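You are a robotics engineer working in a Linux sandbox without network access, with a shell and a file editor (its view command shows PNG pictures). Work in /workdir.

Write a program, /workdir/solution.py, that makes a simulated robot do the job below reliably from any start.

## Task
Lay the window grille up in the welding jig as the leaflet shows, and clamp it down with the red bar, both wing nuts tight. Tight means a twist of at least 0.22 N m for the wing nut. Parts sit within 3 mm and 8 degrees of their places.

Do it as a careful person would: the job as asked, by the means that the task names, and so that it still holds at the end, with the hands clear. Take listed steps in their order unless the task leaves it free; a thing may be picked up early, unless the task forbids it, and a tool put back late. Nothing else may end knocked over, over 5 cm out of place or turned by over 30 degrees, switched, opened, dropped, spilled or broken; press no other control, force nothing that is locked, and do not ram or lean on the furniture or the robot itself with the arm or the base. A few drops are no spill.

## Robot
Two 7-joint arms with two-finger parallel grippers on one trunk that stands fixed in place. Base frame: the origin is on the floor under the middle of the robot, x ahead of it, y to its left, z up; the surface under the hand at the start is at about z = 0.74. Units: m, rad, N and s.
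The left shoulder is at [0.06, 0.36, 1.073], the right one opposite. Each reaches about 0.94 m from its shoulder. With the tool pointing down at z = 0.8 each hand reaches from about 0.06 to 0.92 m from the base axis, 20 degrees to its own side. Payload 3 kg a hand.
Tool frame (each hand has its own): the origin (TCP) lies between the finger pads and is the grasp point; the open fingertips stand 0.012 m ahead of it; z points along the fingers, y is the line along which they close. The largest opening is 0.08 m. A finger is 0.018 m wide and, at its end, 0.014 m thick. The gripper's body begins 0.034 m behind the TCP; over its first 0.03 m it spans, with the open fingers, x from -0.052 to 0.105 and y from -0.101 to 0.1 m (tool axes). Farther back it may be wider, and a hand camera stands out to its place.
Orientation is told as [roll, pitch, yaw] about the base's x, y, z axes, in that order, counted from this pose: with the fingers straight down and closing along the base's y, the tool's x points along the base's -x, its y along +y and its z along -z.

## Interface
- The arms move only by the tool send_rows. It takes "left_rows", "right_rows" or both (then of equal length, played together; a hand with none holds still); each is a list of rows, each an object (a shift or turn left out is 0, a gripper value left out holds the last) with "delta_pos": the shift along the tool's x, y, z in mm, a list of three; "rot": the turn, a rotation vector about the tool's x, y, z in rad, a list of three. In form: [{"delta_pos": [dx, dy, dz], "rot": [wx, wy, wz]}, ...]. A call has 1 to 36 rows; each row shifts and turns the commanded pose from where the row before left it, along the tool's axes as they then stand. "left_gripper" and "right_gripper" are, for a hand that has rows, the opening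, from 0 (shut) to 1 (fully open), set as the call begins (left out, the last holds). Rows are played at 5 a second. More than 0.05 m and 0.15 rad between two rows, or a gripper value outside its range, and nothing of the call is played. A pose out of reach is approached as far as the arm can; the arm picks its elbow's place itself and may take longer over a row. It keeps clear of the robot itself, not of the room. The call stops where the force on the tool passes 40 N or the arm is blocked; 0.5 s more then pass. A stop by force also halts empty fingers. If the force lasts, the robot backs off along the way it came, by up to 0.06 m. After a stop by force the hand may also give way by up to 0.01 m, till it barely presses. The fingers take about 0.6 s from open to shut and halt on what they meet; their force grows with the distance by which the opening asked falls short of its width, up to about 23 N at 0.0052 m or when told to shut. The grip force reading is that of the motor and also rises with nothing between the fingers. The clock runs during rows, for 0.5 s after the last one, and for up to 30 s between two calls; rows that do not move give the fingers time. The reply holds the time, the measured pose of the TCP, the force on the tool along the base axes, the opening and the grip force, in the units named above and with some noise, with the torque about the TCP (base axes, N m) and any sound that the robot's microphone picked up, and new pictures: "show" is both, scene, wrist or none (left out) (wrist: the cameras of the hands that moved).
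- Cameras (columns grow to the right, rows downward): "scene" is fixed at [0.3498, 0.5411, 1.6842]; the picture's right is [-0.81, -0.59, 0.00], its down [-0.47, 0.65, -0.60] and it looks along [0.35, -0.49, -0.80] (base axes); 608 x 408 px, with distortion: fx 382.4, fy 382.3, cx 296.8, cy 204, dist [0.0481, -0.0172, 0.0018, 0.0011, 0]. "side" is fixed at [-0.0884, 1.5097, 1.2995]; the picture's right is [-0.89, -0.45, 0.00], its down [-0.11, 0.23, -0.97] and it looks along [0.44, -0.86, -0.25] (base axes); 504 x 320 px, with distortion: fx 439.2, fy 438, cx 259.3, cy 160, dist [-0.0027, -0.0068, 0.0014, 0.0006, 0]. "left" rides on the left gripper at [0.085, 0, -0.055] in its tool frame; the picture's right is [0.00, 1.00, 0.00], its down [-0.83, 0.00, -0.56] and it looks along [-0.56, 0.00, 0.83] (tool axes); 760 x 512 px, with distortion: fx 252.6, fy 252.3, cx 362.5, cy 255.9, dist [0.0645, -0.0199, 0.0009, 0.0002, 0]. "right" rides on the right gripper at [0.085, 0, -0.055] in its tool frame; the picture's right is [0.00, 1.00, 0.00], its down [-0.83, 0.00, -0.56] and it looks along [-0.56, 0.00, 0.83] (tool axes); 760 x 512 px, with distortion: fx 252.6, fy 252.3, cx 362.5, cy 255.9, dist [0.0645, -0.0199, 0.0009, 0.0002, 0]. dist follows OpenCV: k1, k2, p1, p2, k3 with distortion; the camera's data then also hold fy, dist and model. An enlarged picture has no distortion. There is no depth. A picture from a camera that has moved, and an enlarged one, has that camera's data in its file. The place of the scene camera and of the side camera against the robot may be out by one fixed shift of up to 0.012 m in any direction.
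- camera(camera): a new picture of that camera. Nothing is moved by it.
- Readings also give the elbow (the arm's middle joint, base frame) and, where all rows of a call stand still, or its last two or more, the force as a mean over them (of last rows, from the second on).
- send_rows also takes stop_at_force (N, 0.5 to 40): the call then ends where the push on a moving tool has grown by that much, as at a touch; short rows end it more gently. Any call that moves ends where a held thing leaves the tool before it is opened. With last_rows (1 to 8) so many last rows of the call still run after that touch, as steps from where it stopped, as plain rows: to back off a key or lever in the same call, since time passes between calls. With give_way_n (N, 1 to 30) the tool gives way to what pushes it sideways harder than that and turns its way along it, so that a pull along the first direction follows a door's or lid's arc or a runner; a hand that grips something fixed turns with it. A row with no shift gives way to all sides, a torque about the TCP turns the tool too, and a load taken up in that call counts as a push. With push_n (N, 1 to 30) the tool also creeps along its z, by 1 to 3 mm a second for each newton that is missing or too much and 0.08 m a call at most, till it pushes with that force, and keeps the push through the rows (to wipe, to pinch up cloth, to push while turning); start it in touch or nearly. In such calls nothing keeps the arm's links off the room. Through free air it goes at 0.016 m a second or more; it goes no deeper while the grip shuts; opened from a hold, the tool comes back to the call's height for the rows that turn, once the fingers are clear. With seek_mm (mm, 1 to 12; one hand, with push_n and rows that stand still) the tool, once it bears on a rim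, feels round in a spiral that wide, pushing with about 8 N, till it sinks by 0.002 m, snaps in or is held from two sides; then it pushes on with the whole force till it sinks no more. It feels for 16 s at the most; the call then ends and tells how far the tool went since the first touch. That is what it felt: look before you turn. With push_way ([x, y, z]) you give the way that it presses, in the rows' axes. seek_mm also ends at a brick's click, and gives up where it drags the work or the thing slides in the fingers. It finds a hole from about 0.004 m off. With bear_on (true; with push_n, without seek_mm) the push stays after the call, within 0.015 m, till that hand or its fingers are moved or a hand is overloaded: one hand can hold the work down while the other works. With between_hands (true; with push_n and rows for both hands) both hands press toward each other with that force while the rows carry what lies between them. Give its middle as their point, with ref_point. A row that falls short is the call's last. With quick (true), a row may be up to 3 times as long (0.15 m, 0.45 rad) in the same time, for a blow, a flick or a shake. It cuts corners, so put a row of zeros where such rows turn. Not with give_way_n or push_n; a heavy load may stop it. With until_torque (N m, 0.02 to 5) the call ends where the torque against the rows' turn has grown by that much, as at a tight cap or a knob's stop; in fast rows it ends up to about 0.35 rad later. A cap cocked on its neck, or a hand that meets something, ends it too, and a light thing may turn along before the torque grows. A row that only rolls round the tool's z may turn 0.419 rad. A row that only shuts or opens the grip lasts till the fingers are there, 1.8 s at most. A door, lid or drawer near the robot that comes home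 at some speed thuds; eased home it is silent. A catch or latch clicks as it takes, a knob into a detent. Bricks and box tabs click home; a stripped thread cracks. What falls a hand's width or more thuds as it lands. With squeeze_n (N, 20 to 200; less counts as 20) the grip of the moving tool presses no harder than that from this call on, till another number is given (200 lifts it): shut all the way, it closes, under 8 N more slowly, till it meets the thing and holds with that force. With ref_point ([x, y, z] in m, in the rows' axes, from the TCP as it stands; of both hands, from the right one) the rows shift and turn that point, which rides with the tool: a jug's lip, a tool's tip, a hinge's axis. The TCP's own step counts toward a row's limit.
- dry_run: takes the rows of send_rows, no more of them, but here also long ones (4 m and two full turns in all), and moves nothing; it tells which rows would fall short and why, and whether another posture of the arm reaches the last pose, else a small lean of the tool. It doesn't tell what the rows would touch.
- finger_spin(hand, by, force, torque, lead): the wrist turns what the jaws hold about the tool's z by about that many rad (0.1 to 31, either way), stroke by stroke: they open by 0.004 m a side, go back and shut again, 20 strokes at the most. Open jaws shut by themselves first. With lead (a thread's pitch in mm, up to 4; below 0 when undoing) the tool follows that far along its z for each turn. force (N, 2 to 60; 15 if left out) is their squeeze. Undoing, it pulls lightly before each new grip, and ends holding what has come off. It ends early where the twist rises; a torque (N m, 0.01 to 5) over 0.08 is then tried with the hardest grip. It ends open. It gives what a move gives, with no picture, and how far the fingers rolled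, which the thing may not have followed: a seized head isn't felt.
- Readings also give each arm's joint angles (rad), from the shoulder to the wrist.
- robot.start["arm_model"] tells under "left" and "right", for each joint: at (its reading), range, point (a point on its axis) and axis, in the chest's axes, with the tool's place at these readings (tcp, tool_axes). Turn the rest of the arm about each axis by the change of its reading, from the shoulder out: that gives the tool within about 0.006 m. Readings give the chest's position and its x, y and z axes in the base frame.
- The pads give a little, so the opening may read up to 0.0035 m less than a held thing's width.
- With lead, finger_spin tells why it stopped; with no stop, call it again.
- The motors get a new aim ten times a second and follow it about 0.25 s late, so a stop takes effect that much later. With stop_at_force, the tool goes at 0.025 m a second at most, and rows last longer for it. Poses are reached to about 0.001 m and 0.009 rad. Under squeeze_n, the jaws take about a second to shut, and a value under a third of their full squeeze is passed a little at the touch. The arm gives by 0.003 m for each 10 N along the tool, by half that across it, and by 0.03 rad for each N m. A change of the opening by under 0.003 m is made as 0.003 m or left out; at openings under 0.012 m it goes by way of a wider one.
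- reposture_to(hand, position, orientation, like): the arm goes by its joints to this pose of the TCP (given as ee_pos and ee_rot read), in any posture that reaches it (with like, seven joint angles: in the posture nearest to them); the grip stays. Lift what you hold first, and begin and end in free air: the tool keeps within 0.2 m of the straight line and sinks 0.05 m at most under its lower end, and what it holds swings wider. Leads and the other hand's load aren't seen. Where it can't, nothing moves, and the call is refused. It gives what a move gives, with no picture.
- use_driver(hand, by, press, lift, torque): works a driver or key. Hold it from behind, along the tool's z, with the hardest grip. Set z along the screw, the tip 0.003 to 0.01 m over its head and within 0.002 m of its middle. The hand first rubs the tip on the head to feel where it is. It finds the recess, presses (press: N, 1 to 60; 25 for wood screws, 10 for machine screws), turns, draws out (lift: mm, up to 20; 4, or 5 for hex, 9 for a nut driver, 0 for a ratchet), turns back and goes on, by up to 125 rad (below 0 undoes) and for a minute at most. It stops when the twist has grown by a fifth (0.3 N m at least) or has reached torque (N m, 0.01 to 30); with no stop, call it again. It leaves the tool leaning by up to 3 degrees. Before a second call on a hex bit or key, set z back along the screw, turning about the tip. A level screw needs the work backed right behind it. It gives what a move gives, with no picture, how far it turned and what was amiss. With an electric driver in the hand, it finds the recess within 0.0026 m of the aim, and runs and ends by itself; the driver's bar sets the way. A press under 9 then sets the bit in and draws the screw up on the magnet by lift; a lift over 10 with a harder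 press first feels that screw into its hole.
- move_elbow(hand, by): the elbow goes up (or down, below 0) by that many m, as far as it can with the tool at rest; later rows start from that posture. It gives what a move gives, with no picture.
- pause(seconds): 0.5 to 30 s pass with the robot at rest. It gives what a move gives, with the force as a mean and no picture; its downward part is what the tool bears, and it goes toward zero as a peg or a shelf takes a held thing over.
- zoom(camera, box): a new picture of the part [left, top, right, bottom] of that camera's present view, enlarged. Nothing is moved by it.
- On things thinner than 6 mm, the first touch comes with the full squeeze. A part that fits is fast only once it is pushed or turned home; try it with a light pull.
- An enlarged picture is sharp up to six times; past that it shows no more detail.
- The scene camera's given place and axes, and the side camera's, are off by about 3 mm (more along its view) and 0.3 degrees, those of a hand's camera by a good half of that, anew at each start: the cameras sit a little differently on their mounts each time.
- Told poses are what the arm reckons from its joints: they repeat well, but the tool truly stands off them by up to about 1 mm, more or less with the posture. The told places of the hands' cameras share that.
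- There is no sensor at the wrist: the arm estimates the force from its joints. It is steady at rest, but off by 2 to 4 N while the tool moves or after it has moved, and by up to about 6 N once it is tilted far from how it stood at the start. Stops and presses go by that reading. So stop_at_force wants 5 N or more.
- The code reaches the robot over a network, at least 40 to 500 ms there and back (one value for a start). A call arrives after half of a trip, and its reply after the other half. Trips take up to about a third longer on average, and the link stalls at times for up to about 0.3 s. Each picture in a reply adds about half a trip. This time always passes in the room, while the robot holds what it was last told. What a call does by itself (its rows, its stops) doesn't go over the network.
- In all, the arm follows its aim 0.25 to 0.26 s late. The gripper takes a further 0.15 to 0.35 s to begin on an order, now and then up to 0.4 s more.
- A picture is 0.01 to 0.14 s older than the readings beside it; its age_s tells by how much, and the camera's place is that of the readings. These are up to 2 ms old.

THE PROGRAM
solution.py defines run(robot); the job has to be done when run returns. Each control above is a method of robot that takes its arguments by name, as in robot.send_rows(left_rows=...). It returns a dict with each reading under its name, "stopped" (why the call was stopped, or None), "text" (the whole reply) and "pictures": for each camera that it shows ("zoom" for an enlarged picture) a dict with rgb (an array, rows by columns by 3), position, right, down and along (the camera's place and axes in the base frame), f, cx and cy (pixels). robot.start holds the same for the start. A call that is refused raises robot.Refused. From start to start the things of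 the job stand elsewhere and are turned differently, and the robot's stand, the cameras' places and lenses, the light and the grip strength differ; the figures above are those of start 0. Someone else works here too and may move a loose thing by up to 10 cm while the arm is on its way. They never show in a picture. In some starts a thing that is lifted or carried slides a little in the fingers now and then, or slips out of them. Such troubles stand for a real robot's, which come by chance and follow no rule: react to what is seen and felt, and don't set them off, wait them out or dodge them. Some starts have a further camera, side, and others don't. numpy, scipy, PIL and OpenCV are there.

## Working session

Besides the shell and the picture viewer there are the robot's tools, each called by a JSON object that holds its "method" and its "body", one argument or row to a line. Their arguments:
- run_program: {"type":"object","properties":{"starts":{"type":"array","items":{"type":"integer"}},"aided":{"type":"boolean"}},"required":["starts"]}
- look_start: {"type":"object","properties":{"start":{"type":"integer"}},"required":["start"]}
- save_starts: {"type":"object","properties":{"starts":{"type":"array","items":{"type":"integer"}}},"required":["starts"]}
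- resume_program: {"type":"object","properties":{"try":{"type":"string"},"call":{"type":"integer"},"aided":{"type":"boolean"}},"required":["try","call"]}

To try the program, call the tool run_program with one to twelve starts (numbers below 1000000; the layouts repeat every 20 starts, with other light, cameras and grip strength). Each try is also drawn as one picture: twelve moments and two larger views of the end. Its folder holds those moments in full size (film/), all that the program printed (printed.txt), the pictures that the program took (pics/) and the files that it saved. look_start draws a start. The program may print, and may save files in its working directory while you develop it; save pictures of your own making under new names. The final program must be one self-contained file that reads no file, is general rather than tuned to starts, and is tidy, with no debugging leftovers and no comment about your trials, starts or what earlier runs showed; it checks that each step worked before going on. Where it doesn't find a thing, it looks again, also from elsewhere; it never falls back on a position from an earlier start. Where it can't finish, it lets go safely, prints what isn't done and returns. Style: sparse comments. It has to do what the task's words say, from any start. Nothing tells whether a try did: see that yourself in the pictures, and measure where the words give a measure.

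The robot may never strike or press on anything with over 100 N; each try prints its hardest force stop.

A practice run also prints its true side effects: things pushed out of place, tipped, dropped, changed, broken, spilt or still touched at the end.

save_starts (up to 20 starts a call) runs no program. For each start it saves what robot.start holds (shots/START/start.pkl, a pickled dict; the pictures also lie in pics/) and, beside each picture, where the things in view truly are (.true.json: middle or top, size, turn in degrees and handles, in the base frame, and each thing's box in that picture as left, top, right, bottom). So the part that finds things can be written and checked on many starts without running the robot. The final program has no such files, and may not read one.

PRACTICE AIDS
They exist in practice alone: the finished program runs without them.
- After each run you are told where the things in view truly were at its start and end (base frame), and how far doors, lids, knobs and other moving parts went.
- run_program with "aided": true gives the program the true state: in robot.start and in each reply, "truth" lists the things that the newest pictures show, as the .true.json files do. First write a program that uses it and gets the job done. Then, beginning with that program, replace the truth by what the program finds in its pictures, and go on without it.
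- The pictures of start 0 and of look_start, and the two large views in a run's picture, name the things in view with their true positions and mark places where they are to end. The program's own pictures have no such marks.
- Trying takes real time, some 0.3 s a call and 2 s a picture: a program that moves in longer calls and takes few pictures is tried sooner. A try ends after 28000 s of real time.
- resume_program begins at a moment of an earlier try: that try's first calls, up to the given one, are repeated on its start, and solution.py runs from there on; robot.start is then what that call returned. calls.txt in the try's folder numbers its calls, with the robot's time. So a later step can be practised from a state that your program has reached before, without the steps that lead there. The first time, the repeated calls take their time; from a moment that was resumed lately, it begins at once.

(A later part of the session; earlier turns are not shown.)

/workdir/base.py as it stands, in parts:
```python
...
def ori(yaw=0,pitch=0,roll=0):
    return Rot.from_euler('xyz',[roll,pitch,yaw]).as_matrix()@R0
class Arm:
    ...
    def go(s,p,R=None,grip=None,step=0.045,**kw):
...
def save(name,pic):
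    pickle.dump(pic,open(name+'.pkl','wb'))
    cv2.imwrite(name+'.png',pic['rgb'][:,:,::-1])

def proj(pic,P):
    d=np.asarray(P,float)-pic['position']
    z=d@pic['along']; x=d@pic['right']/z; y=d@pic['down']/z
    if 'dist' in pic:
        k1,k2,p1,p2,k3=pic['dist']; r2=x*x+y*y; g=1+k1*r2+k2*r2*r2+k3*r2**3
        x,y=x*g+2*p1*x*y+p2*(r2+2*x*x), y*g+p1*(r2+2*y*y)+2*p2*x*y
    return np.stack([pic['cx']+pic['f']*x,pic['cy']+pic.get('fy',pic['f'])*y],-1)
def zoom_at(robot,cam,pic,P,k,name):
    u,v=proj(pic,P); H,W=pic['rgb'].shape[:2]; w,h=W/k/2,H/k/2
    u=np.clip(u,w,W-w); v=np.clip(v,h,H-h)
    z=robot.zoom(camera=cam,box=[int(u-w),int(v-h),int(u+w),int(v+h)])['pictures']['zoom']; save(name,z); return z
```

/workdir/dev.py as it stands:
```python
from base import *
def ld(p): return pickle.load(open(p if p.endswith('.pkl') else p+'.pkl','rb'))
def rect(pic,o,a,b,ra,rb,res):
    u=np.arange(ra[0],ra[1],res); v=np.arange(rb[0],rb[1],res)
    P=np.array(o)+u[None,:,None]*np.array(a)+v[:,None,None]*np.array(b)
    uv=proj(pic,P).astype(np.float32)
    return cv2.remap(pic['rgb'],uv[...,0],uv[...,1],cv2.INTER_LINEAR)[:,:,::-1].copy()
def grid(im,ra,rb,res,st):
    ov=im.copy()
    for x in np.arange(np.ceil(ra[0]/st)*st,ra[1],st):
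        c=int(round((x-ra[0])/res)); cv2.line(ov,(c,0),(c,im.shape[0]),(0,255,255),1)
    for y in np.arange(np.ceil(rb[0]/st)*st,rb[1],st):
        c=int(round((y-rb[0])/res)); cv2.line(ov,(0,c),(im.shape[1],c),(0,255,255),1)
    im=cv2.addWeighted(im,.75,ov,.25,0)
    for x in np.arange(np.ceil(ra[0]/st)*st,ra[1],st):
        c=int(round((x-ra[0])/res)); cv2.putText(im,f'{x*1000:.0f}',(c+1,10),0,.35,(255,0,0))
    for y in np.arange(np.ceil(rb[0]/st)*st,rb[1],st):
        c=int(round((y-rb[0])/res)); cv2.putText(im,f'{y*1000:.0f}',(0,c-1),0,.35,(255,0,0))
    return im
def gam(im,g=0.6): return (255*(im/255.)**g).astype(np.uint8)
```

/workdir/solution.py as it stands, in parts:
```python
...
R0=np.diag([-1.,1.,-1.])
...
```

View /workdir/v/a.png

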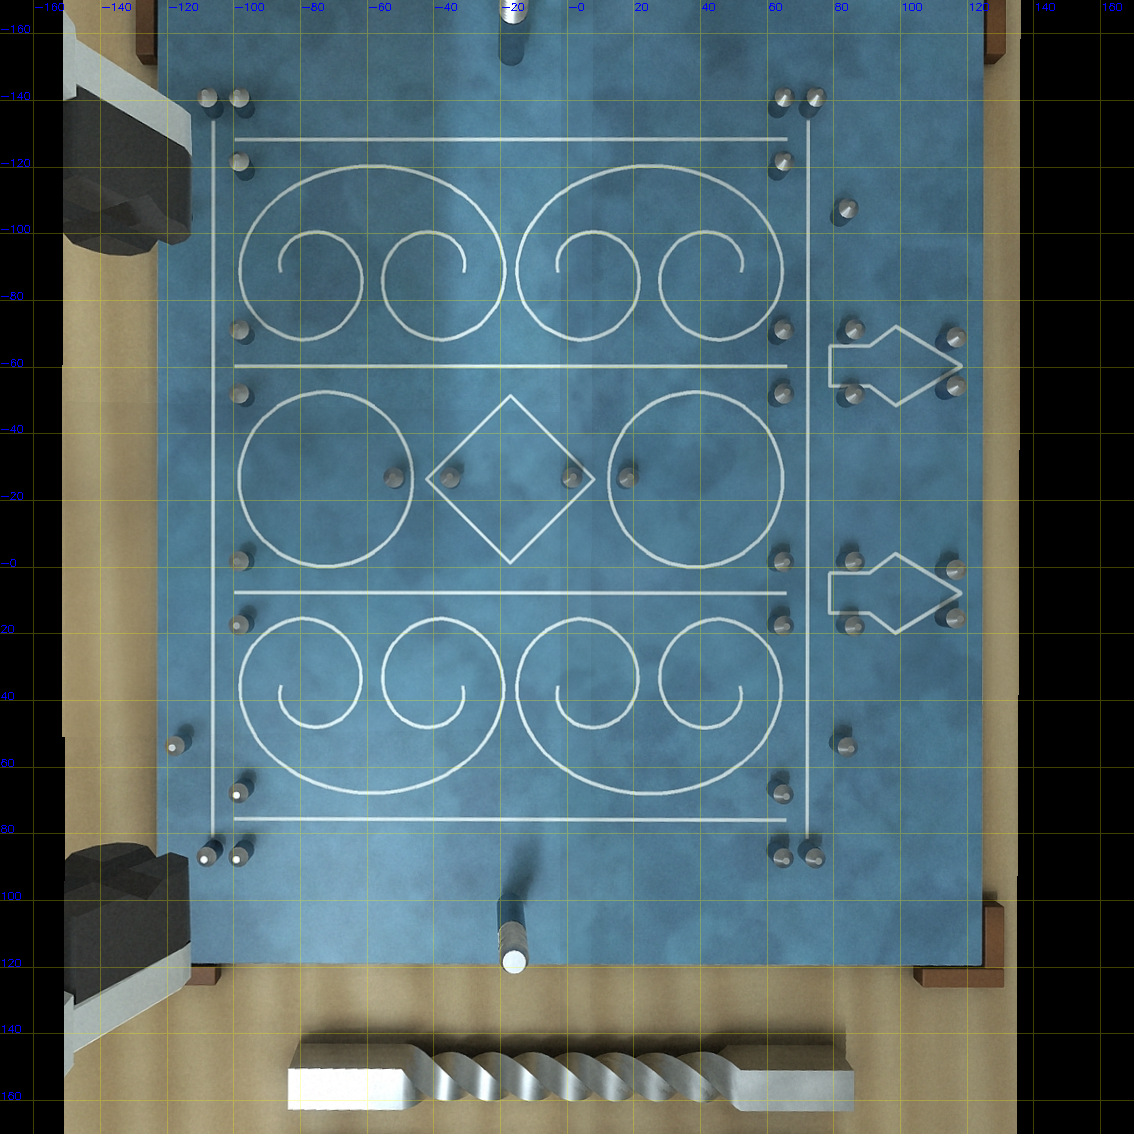

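```bash
cd /workdir && cat > ba.py <<'EOF'
from dev import *
from scipy.optimize import least_squares
from scipy.interpolate import CubicSpline
from scipy.ndimage import map_coordinates, gaussian_filter1d
D='runs/004_start11/'
px=[(375,166),(300,182),(255,222),(240,272),(260,323),(302,340),(345,323),(362,280),(348,244),(316,232),(288,244),(280,262),(281.5,272)]
half=np.array([((x-372.3)*.3,-(y-253)*.3) for x,y in px]); half[0,0]=0; half[:,0]*=-1
names=['bar1','bar2','rail','ringx','ringr','dia','sx','sy','t0','t1','t2','t3','tw','tW']
q0=np.array([34,102,89.2,55.5,26.2,25.2,41.5,67.9,95.7,107.7,115.7,135.6,6,12])*1.01
def seg(a,b,n): 
    t=np.linspace(.12,.88,n)[:,None]; a=np.array(a,float);b=np.array(b,float); return a+(b-a)*t, np.tile((b-a)/np.linalg.norm(b-a),(n,1))
full=np.vstack([half[:0:-1]*[-1,1],half])*1.01
S=np.r_[0,np.cumsum(np.linalg.norm(np.diff(full,axis=0),axis=1))]
tn=CubicSpline(S,full)(S,1)[12:]; nn=np.c_[-tn[:,1],tn[:,0]]
def scroll(d):
    h=half*1.01+nn*d[:,None]; return h,CubicSpline(S,np.vstack([h[:0:-1]*[-1,1],h]))
def model(q):
    b1,b2,ra,rx,rr,di,sx,sy,t0,t1,t2,t3,tw,tW=q[:14]; o=[]
    _,sp=scroll(q[14:]); s=np.linspace(1,S[-1]-1,120); p=sp(s); t=sp(s,1)
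    for g in (1,-1):
        o+=[seg((-95,g*b1),(95,g*b1),50),seg((-95,g*b2),(95,g*b2),50),seg((g*ra,-125),(g*ra,125),60)]
        a=np.linspace(0,6.28,60); o.append((np.c_[g*rx+rr*np.cos(a),rr*np.sin(a)],np.c_[-np.sin(a),np.cos(a)]))
        o.append(seg((t0,g*b1-tw),(t0,g*b1+tw),5))
        for h in (1,-1):
            o.append(seg((g*di,0),(0,h*di),12)); o.append(((p+[h*sx,sy])*[1,g],t*[1,g]))
            o+=[seg((t0,g*b1+h*tw),(t1,g*b1+h*tw),5),seg((t1,g*b1+h*tw),(t2,g*b1+h*tW),5),seg((t2,g*b1+h*tW),(t3,g*b1),8)]
    P=np.vstack([a for a,b in o])/1000; T=np.vstack([b for a,b in o])
    return np.c_[P,0*P[:,0]],np.c_[T,0*T[:,0]]
pics=[(k,ld(D+f'j{k}_{m}')) for k in range(6) for m in [0,1,2,3,'w']]
def cam(x,k,pic):
    p=dict(pic); C=np.c_[pic['right'],pic['down'],pic['along']]
    p['position']=pic['position']+C@x[4:7]+x[11+6*k:14+6*k]
    C=Rot.from_rotvec(x[14+6*k:17+6*k]).as_matrix()@C@Rot.from_rotvec(x[7:10]).as_matrix()
    p['right'],p['down'],p['along']=C.T; p['cx']+=x[10]; p['cy']+=x[10]; return p
def world(x,P): return P@Rot.from_rotvec([0,0,x[3]]).as_matrix().T+x[:3]
if __name__=='__main__':
  x=np.r_[.658,-.026,.754,0,np.zeros(7+36),q0,np.zeros(13)]
  for span in (.004,.003,.0015,.001):
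    P,T=model(x[47:]); obs=[]
    for k,pic in pics:
        c=cam(x,k,pic); W=world(x,P); u=proj(c,W); t=proj(c,world(x,P+T*1e-4))-u; t/=np.linalg.norm(t,axis=1)[:,None]; n=np.c_[-t[:,1],t[:,0]]
        sc=np.abs(((proj(c,world(x,P+np.c_[-T[:,1],T[:,0],T[:,2]]*1e-4))-u)*n).sum(1))/1e-4
        st=np.arange(-span-.002,span+.002,.0001); U=u[:,None]+n[:,None]*(sc[:,None]*st)[...,None]
        pr=map_coordinates(pic['rgb'][...,0].astype(float),[U[...,1],U[...,0]],order=1,cval=np.nan)
        r=-gaussian_filter1d(pr,5,axis=1,order=2)[:,20:-20]; ok=np.isfinite(r).all(1); r=np.nan_to_num(r); i=r[:,1:-1].argmax(1)+1; j=np.arange(len(i))
        a,b,cc=r[j,i-1],r[j,i],r[j,i+1]; ok&=(b>.3)&(b>=a)&(b>=cc)&(sc>900); off=(st[20+i]+.0001*.5*(a-cc)/(a-2*b+cc-1e-9))*sc
        obs.append((k,pic,ok,(u+n*off[:,None])[ok],n[ok],sc[ok]))
    def res(x):
        W=world(x,model(x[47:])[0])
        r=np.concatenate([((proj(cam(x,k,pic),W[ok])-u)*n).sum(1)/sc/1e-4 for k,pic,ok,u,n,sc in obs])
        s=span*1000; r=np.sign(r)*s*np.sqrt(np.log1p((r/s)**2))
        return np.r_[r*.3,x[4:7]/.002,x[7:10]/.003,(x[11:47].reshape(6,2,3)/np.array([.0004,.001])[:,None]).ravel()]
    s=least_squares(res,x,x_scale='jac',max_nfev=12); x=s.x; print(span,np.median(np.abs(s.fun))/.3*.1,'mm',len(s.fun))
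  np.set_printoptions(precision=2,suppress=True,linewidth=150)
  print('jig',x[:4]*1000,'cam',x[4:10]*1000,'px',x[10]); print(x[11:47].reshape(6,6)*1000); print(dict(zip(names,x[47:61].round(2).tolist()))); print(scroll(x[61:])[0].round(2).tolist())
  np.save('ba.npy',x)
EOF
time python3 ba.py
```

```text
0.004 0.06571932608683859 mm 13780
0.003 0.06189043683195277 mm 13769
0.0015 0.058555427918567805 mm 13935
0.001 0.055273364236897674 mm 13954
jig [657.57 -25.19 754.72   0.11] cam [-1.74 -0.06 -2.43 -1.71  0.1   0.68] px -0.5207966531646714
[[-0.11 -0.12  0.05  0.48  0.43 -0.57]
 [ 0.16  0.19 -0.18 -0.2  -0.35  0.48]
 [-0.06  0.08  0.03  0.44  0.39 -0.14]
 [ 0.2  -0.07 -0.18  0.06  0.   -0.01]
 [-0.16 -0.1   0.02  0.28  0.51 -0.18]
 [-0.03 -0.    0.27  0.09 -0.12  0.39]]
{'bar1': 34.56, 'bar2': 103.64, 'rail': 90.58, 'ringx': 56.37, 'ringr': 26.52, 'dia': 25.52, 'sx': 42.26, 'sy': 71.08, 't0': 97.19, 't1': 109.33, 't2': 117.23, 't3': 137.23, 'tw': 6.08, 'tW': 12.06}
[[0.0, 24.5], [21.01, 19.77], [34.51, 8.73], [40.2, -5.76], [34.76, -21.96], [21.32, -28.49], [7.5, -21.98], [3.42, -8.18], [8.7, 1.35], [17.0, 4.42], [24.57, 1.84], [27.65, -2.75], [28.11, -5.99]]
real	0m11.812s
user	0m18.680s
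sys	0m0.302s
```

```bash
cd /workdir && cat > t1.py <<'EOF'
from ba import *
x=np.load('ba.npy')
cs=[(k,cam(x,k,p)) for k,p in pics if 'dist' not in p]
def best(k,P):
    c=[(np.abs((proj(c,P)-[380,255])/[380,255]).max(),i) for i,(kk,c) in enumerate(cs) if kk==k]; return cs[min(c)[1]][1]
out=[]
# vertical sections through a pin and a stud
for P,k,r in [((.0355,0),0,.008),((.0355,0),3,.008),((0,.131),3,.024),((0,-.131),0,.024)]:
    W=world(x,np.array([*P,0])); c=best(k,W); d=W-c['position']; d[2]=0; d/=np.linalg.norm(d); a=np.array([-d[1],d[0],0])
    ra=(-r,r); rb=(-1.6*r,.4*r); res=r/150
    out.append(grid(gam(rect(c,W,a,[0,0,-1],ra,rb,res)),ra,rb,res,r/4 if r<.01 else .005)[:300,:300]); dd=W-c['position']; print(np.degrees(np.arctan2(-dd[2],np.hypot(*dd[:2]))))
# photo-consistent pin tops
def patch(c,W): return rect(c,W,[1,0,0],[0,1,0],(-.003,.003),(-.003,.003),.0001).astype(float).mean(2)
o2=[]
for P in [(.0355,0),(.018,0),(.081,.025),(.081,.044),(.081,.094),(.081,.113),(.0905,.113),(.1,.08),(.103,.025),(.103,.044),(.133,.027),(.133,.042)]:
    col=[]
    for k in (4,5):
        W=world(x,np.array([*P,.008])); ra=(-.005,.005)
        im=gam(rect(best(k,W),W,[1,0,0],[0,1,0],ra,ra,.0001))[:100,:100].copy(); im[50,:]=(0,0,255); im[:,50]=(0,0,255); col.append(im)
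    o2.append(np.vstack(col))
cv2.imwrite('v/a.png',np.vstack([np.hstack(out),np.hstack(o2)]))
EOF
python3 t1.py
```

```text
69.49038257812974
82.51282947613034
62.15667160193302
54.195331420793096
```

View /workdir/v/a.png

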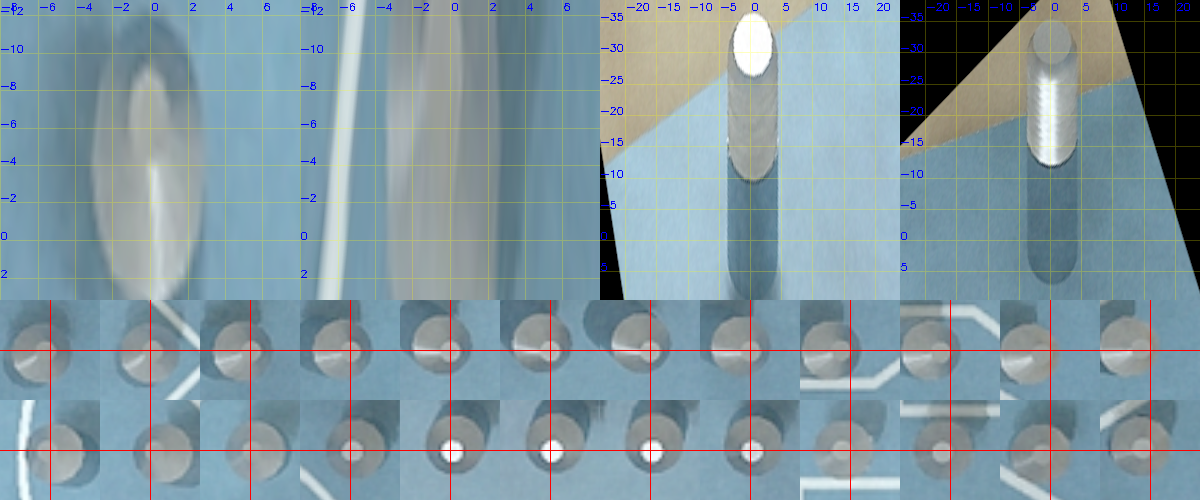

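```bash
cd /workdir
python3 -c "
from dev import *
p=ld('runs/003_start6/partsz2')
for u,v in [(477,365),(611,347)]:
    d=p['along']+p['right']*(u-p['cx'])/p['f']+p['down']*(v-p['cy'])/p['f']; print(p['position']+d*(0.75-p['position'][2])/d[2])
"
cat base.py > solution.py && cat >> solution.py <<'EOF'
def run(robot):
    L=Arm(robot,'left'); R=Arm(robot,'right'); log={}
    T=robot.start['truth']
    from collections import Counter
    c=Counter(); nom={'twisted bar':[.157,.193],'plain bar':[.229,.265],'long rail':[.301,.337],'clamp bar':[.377]}
    for t in T:
        for y in nom.get(t['name'],[]): c[(round(t['centre'][0],3),round(t['centre'][1]-y,3))]+=1
    G=np.array([*c.most_common(1)[0][0],.755])+[-.0173,-.0255,0]; log['G']=G; log['T']=T
    def z(A,name,box): save(name,robot.zoom(camera=A.n,box=box)['pictures']['zoom']); log[name]=(A.mp,A.mR,A.w)
    for A,y in((L,.33),(R,-.31)):
        for i,x in enumerate((-.10,.10) if A is L else (-.19,.06)):
            p=G+[x+.062,y,.26]; p[0]=min(p[0],.72)
            A.go(p,ori(0,.33 if p[0]<.72 else .15),grip=1); z(A,f's{A.n[0]}{i}',[140,20,590,322])
        z(A,f'open{A.n[0]}',[190,250,535,482])
        A.go(A.p,grip=.15); A.go(A.p); A.go(A.p); z(A,f'shut{A.n[0]}',[280,300,445,411]); A.go(A.p,grip=1)
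    def close(A,P,name,yaws,k=3):
        for j,yaw in enumerate(yaws):
            A.go(P+[0,0,.09],ori(yaw)); A.go(A.p+ori(yaw)@[-.02,0,0]) 
            C=A.mR@np.array([[0,1,0],[-.827,0,-.562],[-.562,0,.827]]).T
            pic=dict(robot.start['pictures'][A.n],position=A.mp+A.mR@[.085,0,-.055],right=C[:,0],down=C[:,1],along=C[:,2])
            zoom_at(robot,A.n,pic,P,k,f'{name}{j}'); log[f'{name}{j}']=(A.mp,A.mR,A.w)
    if G[0]<.7:
        for i in (9,10,12,13): close(R,np.array(T[i]['centre']),T[i]['name'].split()[1],(0,1.4,2.9),3.5)
        close(L,np.array(T[15]['centre'])+[-.12,0,0.03],'clamp',(0,1.4),4)
        L.go([.42,.44,.84],ori(0,-.5)); z(L,'cloth',[140,120,590,422])
    else:
        close(R,np.array([.585,-.19,.75]),'nut',(0,1.4,2.9),4)
        R.go([.52,-.19,.80],ori(0,-.6)); z(R,'nutside',[280,200,445,311])
        R.go([.52,-.19,.9],ori(0,0)); R.go([.585,-.29,.9],ori(1.57,-.6)); R.go([.585,-.29,.80]); z(R,'nutside2',[280,200,445,311])
    pickle.dump(log,open('log.pkl','wb'))
EOF
```

```text
[ 0.57939449 -0.20934755  0.75      ]
[ 0.57117663 -0.15782163  0.75      ]
```

{"method": "run_program", "body": {
  "starts": [31,26],
  "aided": true
}}

```text
start 31: the program ran to its end; ended at 103 s after 64 calls; force stops 0; side effects: none; picture: runs/005_start31/film.png
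truly, at the start (base frame, m): long rail middle [0.642, 0.42, 0.746], turned 88.0 degrees; long rail middle [0.675, 0.337, 0.756], turned -90.0 degrees; plain bar middle [0.675, 0.229, 0.756], turned -90.0 degrees; plain bar middle [0.675, 0.265, 0.756], turned -90.0 degrees; twisted bar middle [0.675, 0.157, 0.756], turned -90.0 degrees; twisted bar middle [0.675, 0.193, 0.756], turned -90.0 degrees; iron scroll middle [0.773, -0.235, 0.756], turned -90.0 degrees; iron scroll middle [0.773, -0.321, 0.756], turned -90.0 degrees; iron scroll middle [0.81, -0.417, 0.756], turned 163.0 degrees; iron scroll middle [0.659, -0.235, 0.756], turned -90.0 degrees; iron ring middle [0.673, -0.321, 0.756], turned -90.0 degrees; iron ring middle [0.638, -0.47, 0.752], turned -174.0 degrees; brass diamond middle [0.508, -0.255, 0.754], turned -76.0 degrees; brass spear tip middle [0.577, -0.23, 0.756], turned -178.0 degrees; brass spear tip middle [0.609, -0.365, 0.756], turned 73.0 degrees; clamp bar middle [0.675, 0.377, 0.754], turned -90.0 degrees
truly, at the end (base frame, m): long rail middle [0.642, 0.42, 0.746], turned 88.0 degrees; long rail middle [0.675, 0.337, 0.756], turned -90.0 degrees; plain bar middle [0.675, 0.229, 0.756], turned -90.0 degrees; plain bar middle [0.675, 0.265, 0.756], turned -90.0 degrees; twisted bar middle [0.675, 0.157, 0.756], turned -90.0 degrees; twisted bar middle [0.675, 0.193, 0.756], turned -90.0 degrees; iron scroll middle [0.773, -0.235, 0.756], turned -90.0 degrees; iron scroll middle [0.773, -0.321, 0.756], turned -90.0 degrees; iron scroll middle [0.81, -0.417, 0.756], turned 163.0 degrees; iron scroll middle [0.659, -0.235, 0.756], turned -90.0 degrees; iron ring middle [0.673, -0.321, 0.756], turned -90.0 degrees; iron ring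 middle [0.638, -0.47, 0.752], turned -174.0 degrees; brass diamond middle [0.508, -0.255, 0.754], turned -76.0 degrees; brass spear tip middle [0.577, -0.23, 0.756], turned -178.0 degrees; brass spear tip middle [0.609, -0.365, 0.756], turned 73.0 degrees; clamp bar middle [0.675, 0.377, 0.754], turned -90.0 degrees

start 26: the program ran to its end; ended at 44 s after 35 calls; force stops 0; side effects: none; picture: runs/005_start26/film.png
truly, at the start (base frame, m): long rail middle [0.775, 0.351, 0.756], turned -90.0 degrees; long rail middle [0.775, 0.387, 0.756], turned -90.0 degrees; plain bar middle [0.775, 0.279, 0.756], turned -90.0 degrees; plain bar middle [0.775, 0.315, 0.756], turned -90.0 degrees; twisted bar middle [0.775, 0.207, 0.756], turned -90.0 degrees; twisted bar middle [0.775, 0.243, 0.756], turned -90.0 degrees; iron scroll middle [0.873, -0.185, 0.756], turned -90.0 degrees; iron scroll middle [0.901, -0.273, 0.756], turned 66.0 degrees; iron scroll middle [0.87, -0.415, 0.754], turned 174.0 degrees; iron scroll middle [0.744, -0.182, 0.756], turned 180.0 degrees; iron ring middle [0.773, -0.271, 0.756], turned -90.0 degrees; iron ring middle [0.74, -0.415, 0.753], turned 167.0 degrees; brass diamond middle [0.547, -0.401, 0.746], turned 30.0 degrees; brass spear tip middle [0.479, -0.284, 0.746], turned -57.0 degrees; brass spear tip middle [0.603, -0.261, 0.751], turned -8.0 degrees; clamp bar middle [0.775, 0.427, 0.754], turned -90.0 degrees
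truly, at the end (base frame, m): long rail middle [0.775, 0.351, 0.756], turned -90.0 degrees; long rail middle [0.775, 0.387, 0.756], turned -90.0 degrees; plain bar middle [0.775, 0.279, 0.756], turned -90.0 degrees; plain bar middle [0.775, 0.315, 0.756], turned -90.0 degrees; twisted bar middle [0.775, 0.207, 0.756], turned -90.0 degrees; twisted bar middle [0.775, 0.243, 0.756], turned -90.0 degrees; iron scroll middle [0.873, -0.185, 0.756], turned -90.0 degrees; iron scroll middle [0.901, -0.273, 0.756], turned 66.0 degrees; iron scroll middle [0.87, -0.415, 0.754], turned 174.0 degrees; iron scroll middle [0.744, -0.182, 0.756], turned 180.0 degrees; iron ring middle [0.773, -0.271, 0.756], turned -90.0 degrees; iron ring middle [0.74, -0.415, 0.753], turned 167.0 degrees; brass diamond middle [0.547, -0.401, 0.746], turned 30.0 degrees; brass spear tip middle [0.479, -0.284, 0.746], turned -57.0 degrees; brass spear tip middle [0.603, -0.261, 0.751], turned -8.0 degrees; clamp bar middle [0.775, 0.427, 0.754], turned -90.0 degrees
```

```bash
cd /workdir; cat runs/005_start*/printed.txt; cat >> dev.py <<'EOF'
def montage(files,cols,w=480,out='v/a.png',g=.8):
    ims=[f if not isinstance(f,str) else cv2.imread(f) for f in files]; h=int(w*ims[0].shape[0]/ims[0].shape[1])
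    ims=[cv2.resize(i,(w,h),interpolation=cv2.INTER_AREA) for i in ims]
    while len(ims)%cols: ims.append(ims[0]*0)
    cv2.imwrite(out,gam(np.vstack([np.hstack(ims[i:i+cols]) for i in range(0,len(ims),cols)]),g))
EOF
python3 -c "
from dev import *
A='runs/005_start31/';B='runs/005_start26/'
montage([A+n+'.png' for n in ['sl0','sl1','sr0','sr1','cloth','scroll1','diamond1','spear1','clamp1','openr','shutr']]+[B+n+'.png' for n in ['nut0','nut2','nutside','nutside2']],3,520)"
```

```text
(no output)
```

View /workdir/v/a.png

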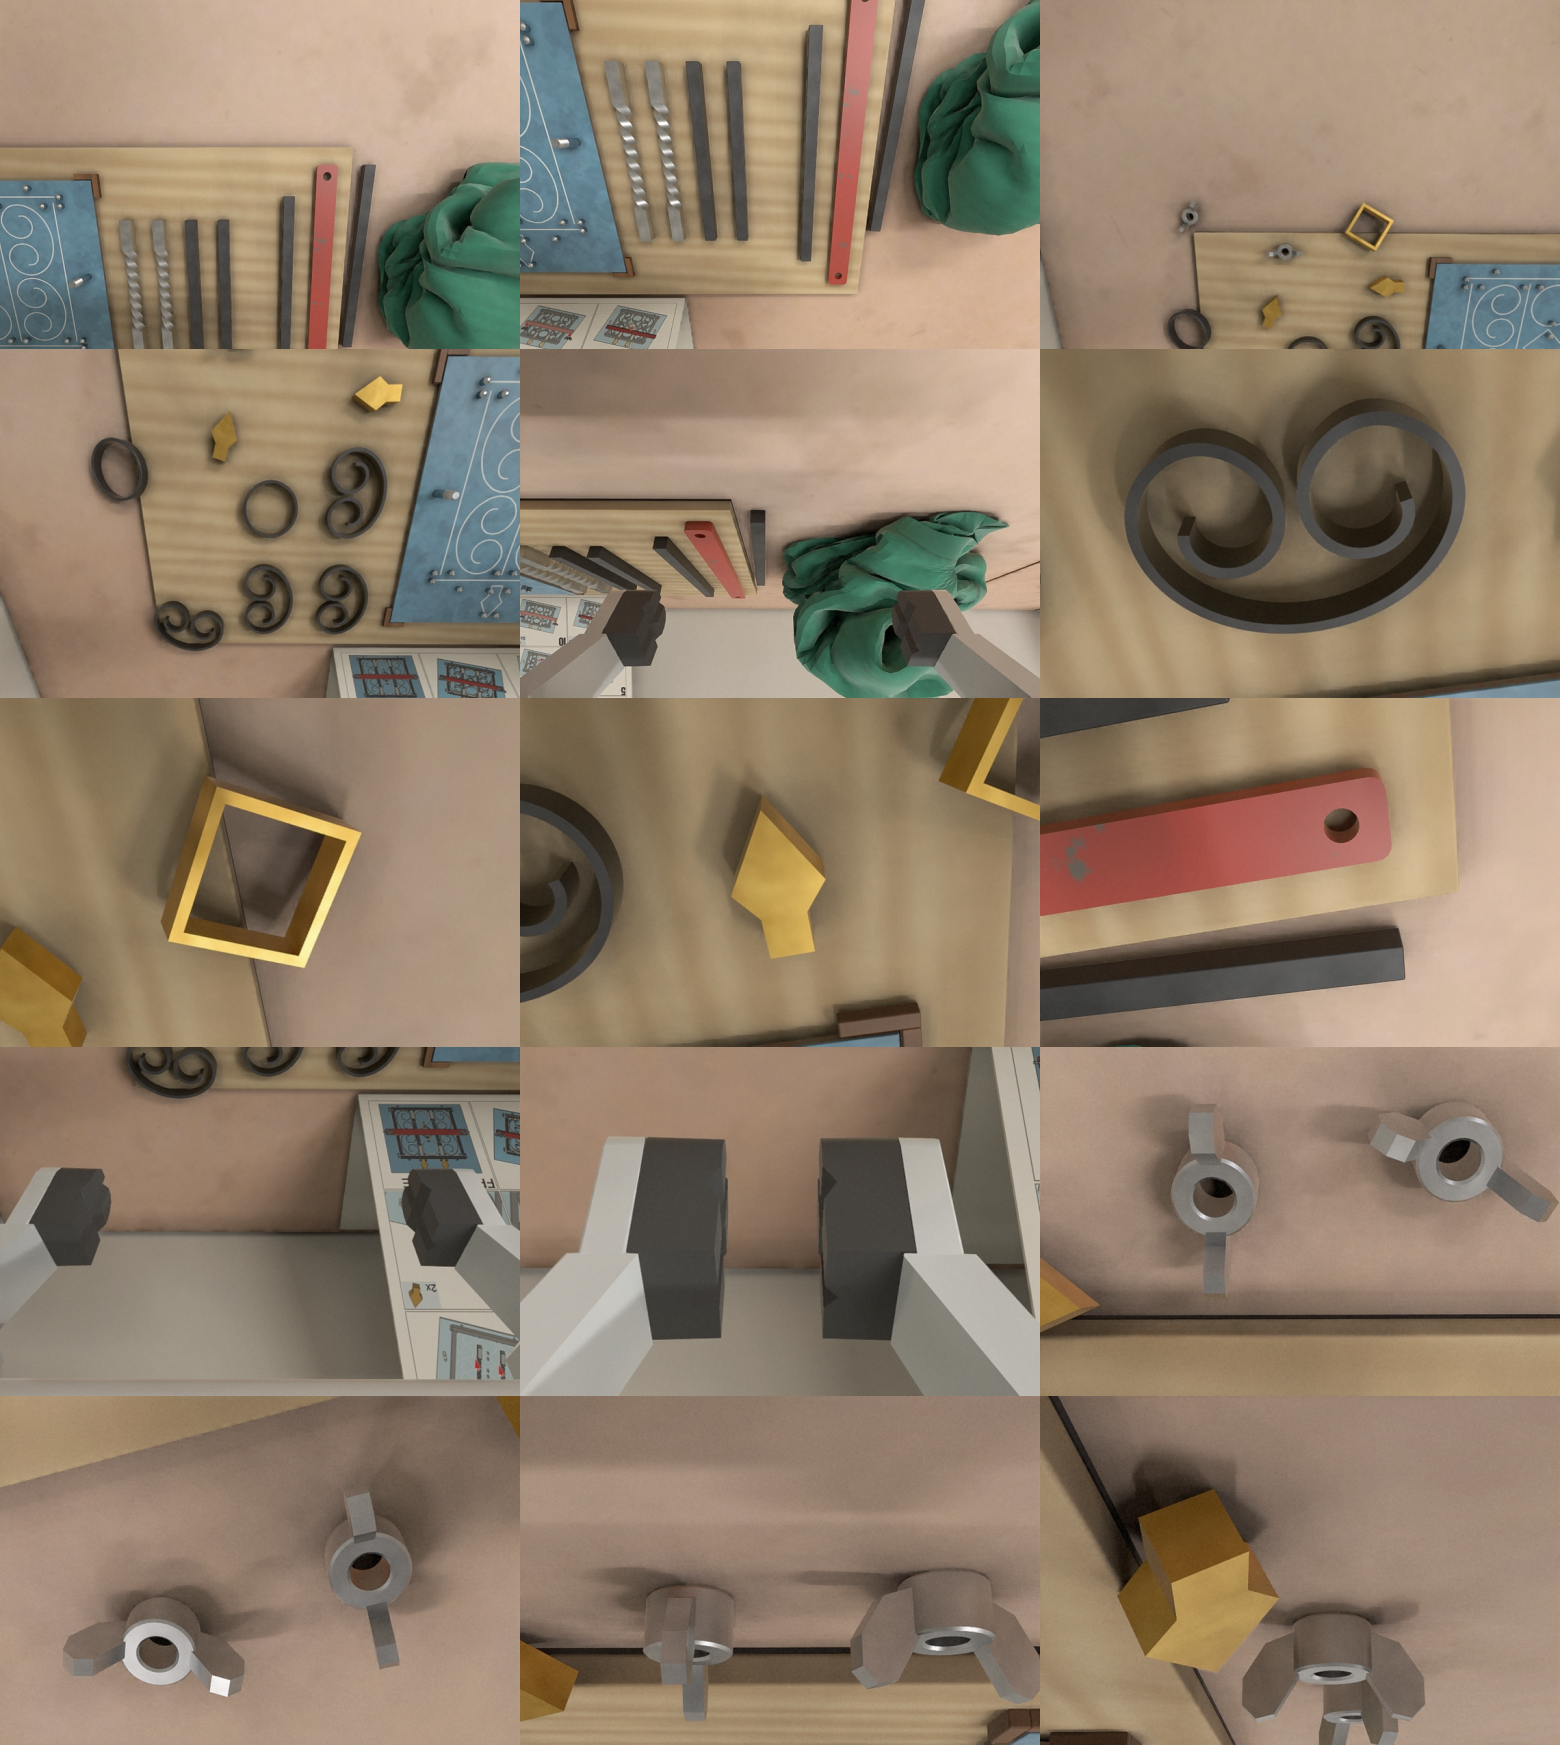

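```bash
cd /workdir && cat >> dev.py <<'EOF'
JB=[(.725,0),(.675,.1),(.725,0),(.725,0),(.675,.1),(.675,.05),(.775,.05),(.725,0),(.675,.05),(.775,0),(.675,.05),(.675,0),(.725,0),(.725,0),(.675,.1),(.725,-.05),(.775,.05),(.675,0),(.725,.05),(.725,.1)]
def Gof(i): return np.array([*JB[i%20],.755])+[-.0173,-.0255,0]
EOF
cat > t1.py <<'EOF'
from dev import *
np.set_printoptions(linewidth=200)
xs=np.arange(-.16,.17,.02); ys=np.arange(.45,.62,.01); zs=np.arange(-.012,.16,.004)
V=np.stack(np.meshgrid(xs,ys,zs,indexing='ij'),-1); cnt=0; tot=0
for i in range(20):
    d=ld(f'shots/{i}/start')
    for c in ('scene','side'):
        p=d['pictures'][c]; im=cv2.GaussianBlur(p['rgb'],(0,0),.8).astype(float); m=((im[...,1]>im[...,0]*1.25+2)&(im[...,1]>im[...,2])).astype(np.uint8); m=cv2.dilate(cv2.morphologyEx(m,cv2.MORPH_CLOSE,np.ones((9,9))),np.ones((3,3)))
        u=proj(p,V+Gof(i)).round().astype(int); ok=(u[...,0]>=0)&(u[...,1]>=0)&(u[...,0]<m.shape[1])&(u[...,1]<m.shape[0]); u[~ok]=0
        cnt=cnt+ok*m[u[...,1],u[...,0]].astype(int); tot=tot+ok.astype(int)
occ=cnt>=.9*tot
print('x',(xs*1000).round()); 
for j,y in enumerate(ys): print(round(y*1000),(np.where(occ[:,j],zs+.015,0).max(1)*1000).round().astype(int))
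A='runs/005_start31/';B='runs/005_start26/'; G=Gof(11)
ra=(-.55,.55); rb=(-.2,.3); res=.001; acc=0;wt=0
for n in ['sl0','sl1','sr0','sr1']:
    im=rect(ld(A+n),G-[0,0,.005],[0,1,0],[1,0,0],ra,rb,res).astype(float); w=cv2.erode((im.sum(2)>0).astype(np.uint8),np.ones((5,5)))[...,None]; acc=acc+im*w; wt=wt+w
top=grid((acc/np.maximum(wt,1)).astype(np.uint8),ra,rb,res,.05)[:,:1100]
def ray(p,u,v):
    d=p['along']+p['right']*(u+.5-p['cx'])/p['f']+p['down']*(v+.5-p['cy'])/p['f']; return p['position'],d/np.linalg.norm(d)
def tri(rs):
    Aa=sum(np.eye(3)-np.outer(d,d) for o,d in rs); return np.linalg.solve(Aa,sum((np.eye(3)-np.outer(d,d))@o for o,d in rs))
k=760/520
N=tri([ray(ld(B+'nut0'),(1215-1040)*k,(1198-1047)*k),ray(ld(B+'nutside'),(690-520)*k,(1650-1396)*k)]); print(N)
p=ld(B+'nutside2'); o,d=ray(p,(1331-1040)*k,(1673-1396)*k); N2=o+d*(N[1]-o[1])/d[1]; print(N2)
ra=(-.025,.025); rb=(-.018,.018); r=.0001
a=grid(rect(p,N2,[1,0,0],[0,0,-1],ra,rb,r),ra,rb,r,.004)[:360,:500]
ra=(-.014,.014)
b=grid(rect(ld(B+'nut0'),N,[0,1,0],[1,0,0],ra,rb,r),ra,rb,r,.004)[:360,:280]
ra=(-.016,.016)
c=grid(rect(ld(A+'clamp0'),[.675-.131,.377,.758],[0,1,0],[1,0,0],ra,rb,r),ra,rb,r,.004)[:360,:320]
cv2.imwrite('v/a.png',np.vstack([top,np.hstack([a,b,c])]))
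EOF
python3 t1.py
```

```text
x [-160. -140. -120. -100.  -80.  -60.  -40.  -20.   -0.   20.   40.   60.   80.  100.  120.  140.  160.]
450 [0 0 0 0 0 0 0 0 0 0 0 0 0 0 0 0 0]
460 [0 0 0 0 0 0 0 0 0 0 0 0 0 0 0 0 0]
470 [0 0 0 0 0 0 0 0 0 7 0 0 0 0 0 0 0]
480 [ 0  0  0  0  0  0 67 63 59 51 39  0  0  0  0  0  0]
490 [ 0  0  0  0  0 83 99 95 91 87 67 43  0  0  0  0  0]
500 [  0   0   0   0  63 107 107 107 103 103  95  75   0   0   0   0   0]
510 [  0   0   0   0  87 119 115 115 115 111 107  91  35   0   0   0   0]
520 [  0   0   0   0 103 127 123 119 119 115 111  99  63   0   0   0   0]
530 [  0   0   0  99 127 131 127 127 123 119 115  95  59   0   0   0   0]
540 [  0   0   0 119 135 135 135 131 127 123 115  83  31   0   0   0   0]
550 [  0   0   0 123 143 139 139 135 131 127 107  83  31   0   0   0   0]
560 [  0   0  39 119 147 143 143 139 135 123 103  71  35   0   0   0   0]
570 [  0   0  51 115 151 147 147 139 131 115  99  59  31   0   0   0   0]
580 [  0   0  51 107 151 151 147 143 127 111  79  55  27   0   0   0   0]
590 [  0   0  43  99 143 151 151 139 119 103  75  51   7   0   0   0   0]
600 [  0   0  35  83 135 155 147 127 111  91  67  43   0   0   0   0   0]
610 [  0   0  27  75 123 151 139 123 103  79  55  23   0   0   0   0   0]
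[ 0.57715307 -0.20874436  0.75122745]
[ 0.57590875 -0.20874436  0.75049022]
```

View /workdir/v/a.png

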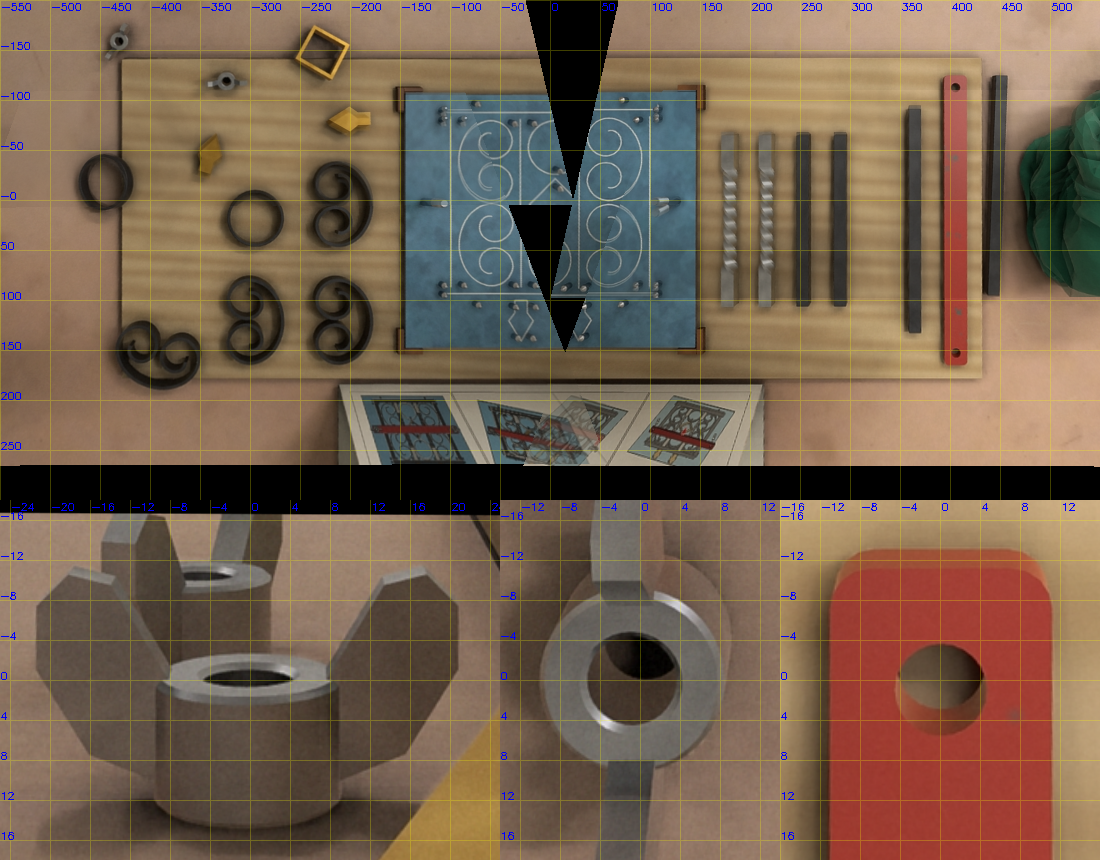

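```bash
cd /workdir
cat > t1.py <<'EOF'
from dev import *
np.set_printoptions(precision=2,suppress=True,linewidth=200)
for i in (0,5,11):
    d=ld(f'shots/{i}/start')
    for h in ('left','right'):
        R=Rot.from_euler('xyz',d[h+'_ee_rot']).as_matrix()@R0; p=d['pictures'][h]
        print(i,h,R.T@(p['position']-d[h+'_ee_pos'])*1000,R.T@p['along']*100,p['cx'],p['cy'],p['dist'])
A='runs/005_start31/'; log=ld(A+'log'); o=[]
for n in ('openr','shutr'):
    p,R,w=log[n]; print(w)
    for s in (-1,1):
        ra=(-.004,.022); rb=(-.016,.016); r=.00008
        o.append(grid(gam(rect(ld(A+n),p+R@[.00875,s*w/2,0],R[:,1]*s,R[:,2],ra,rb,r)),ra,rb,r,.004))
cv2.imwrite('v/a.png',np.hstack(o))
EOF
python3 t1.py
```

```text
0 left [ 84.5  -0.4 -56. ] [-56.21   0.09  82.71] 362.5 255.9 [ 0.06 -0.02  0.    0.    0.  ]
0 right [ 85.6   -0.63 -53.8 ] [-56.29  -0.    82.65] 362.5 255.9 [ 0.06 -0.02  0.    0.    0.  ]
5 left [ 84.8  -0.5 -55.4] [-56.14  -0.08  82.76] 362.5 255.9 [ 0.06 -0.02  0.    0.    0.  ]
5 right [ 85.8   -0.13 -54.2 ] [-56.21  -0.01  82.71] 362.5 255.9 [ 0.06 -0.02  0.    0.    0.  ]
11 left [ 84.3   0.2 -55.3] [-56.39  -0.04  82.58] 362.5 255.9 [ 0.06 -0.02  0.    0.    0.  ]
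11 right [ 84.7   -0.73 -54.1 ] [-56.32  -0.15  82.64] 362.5 255.9 [ 0.06 -0.02  0.    0.    0.  ]
0.0801
0.012
```

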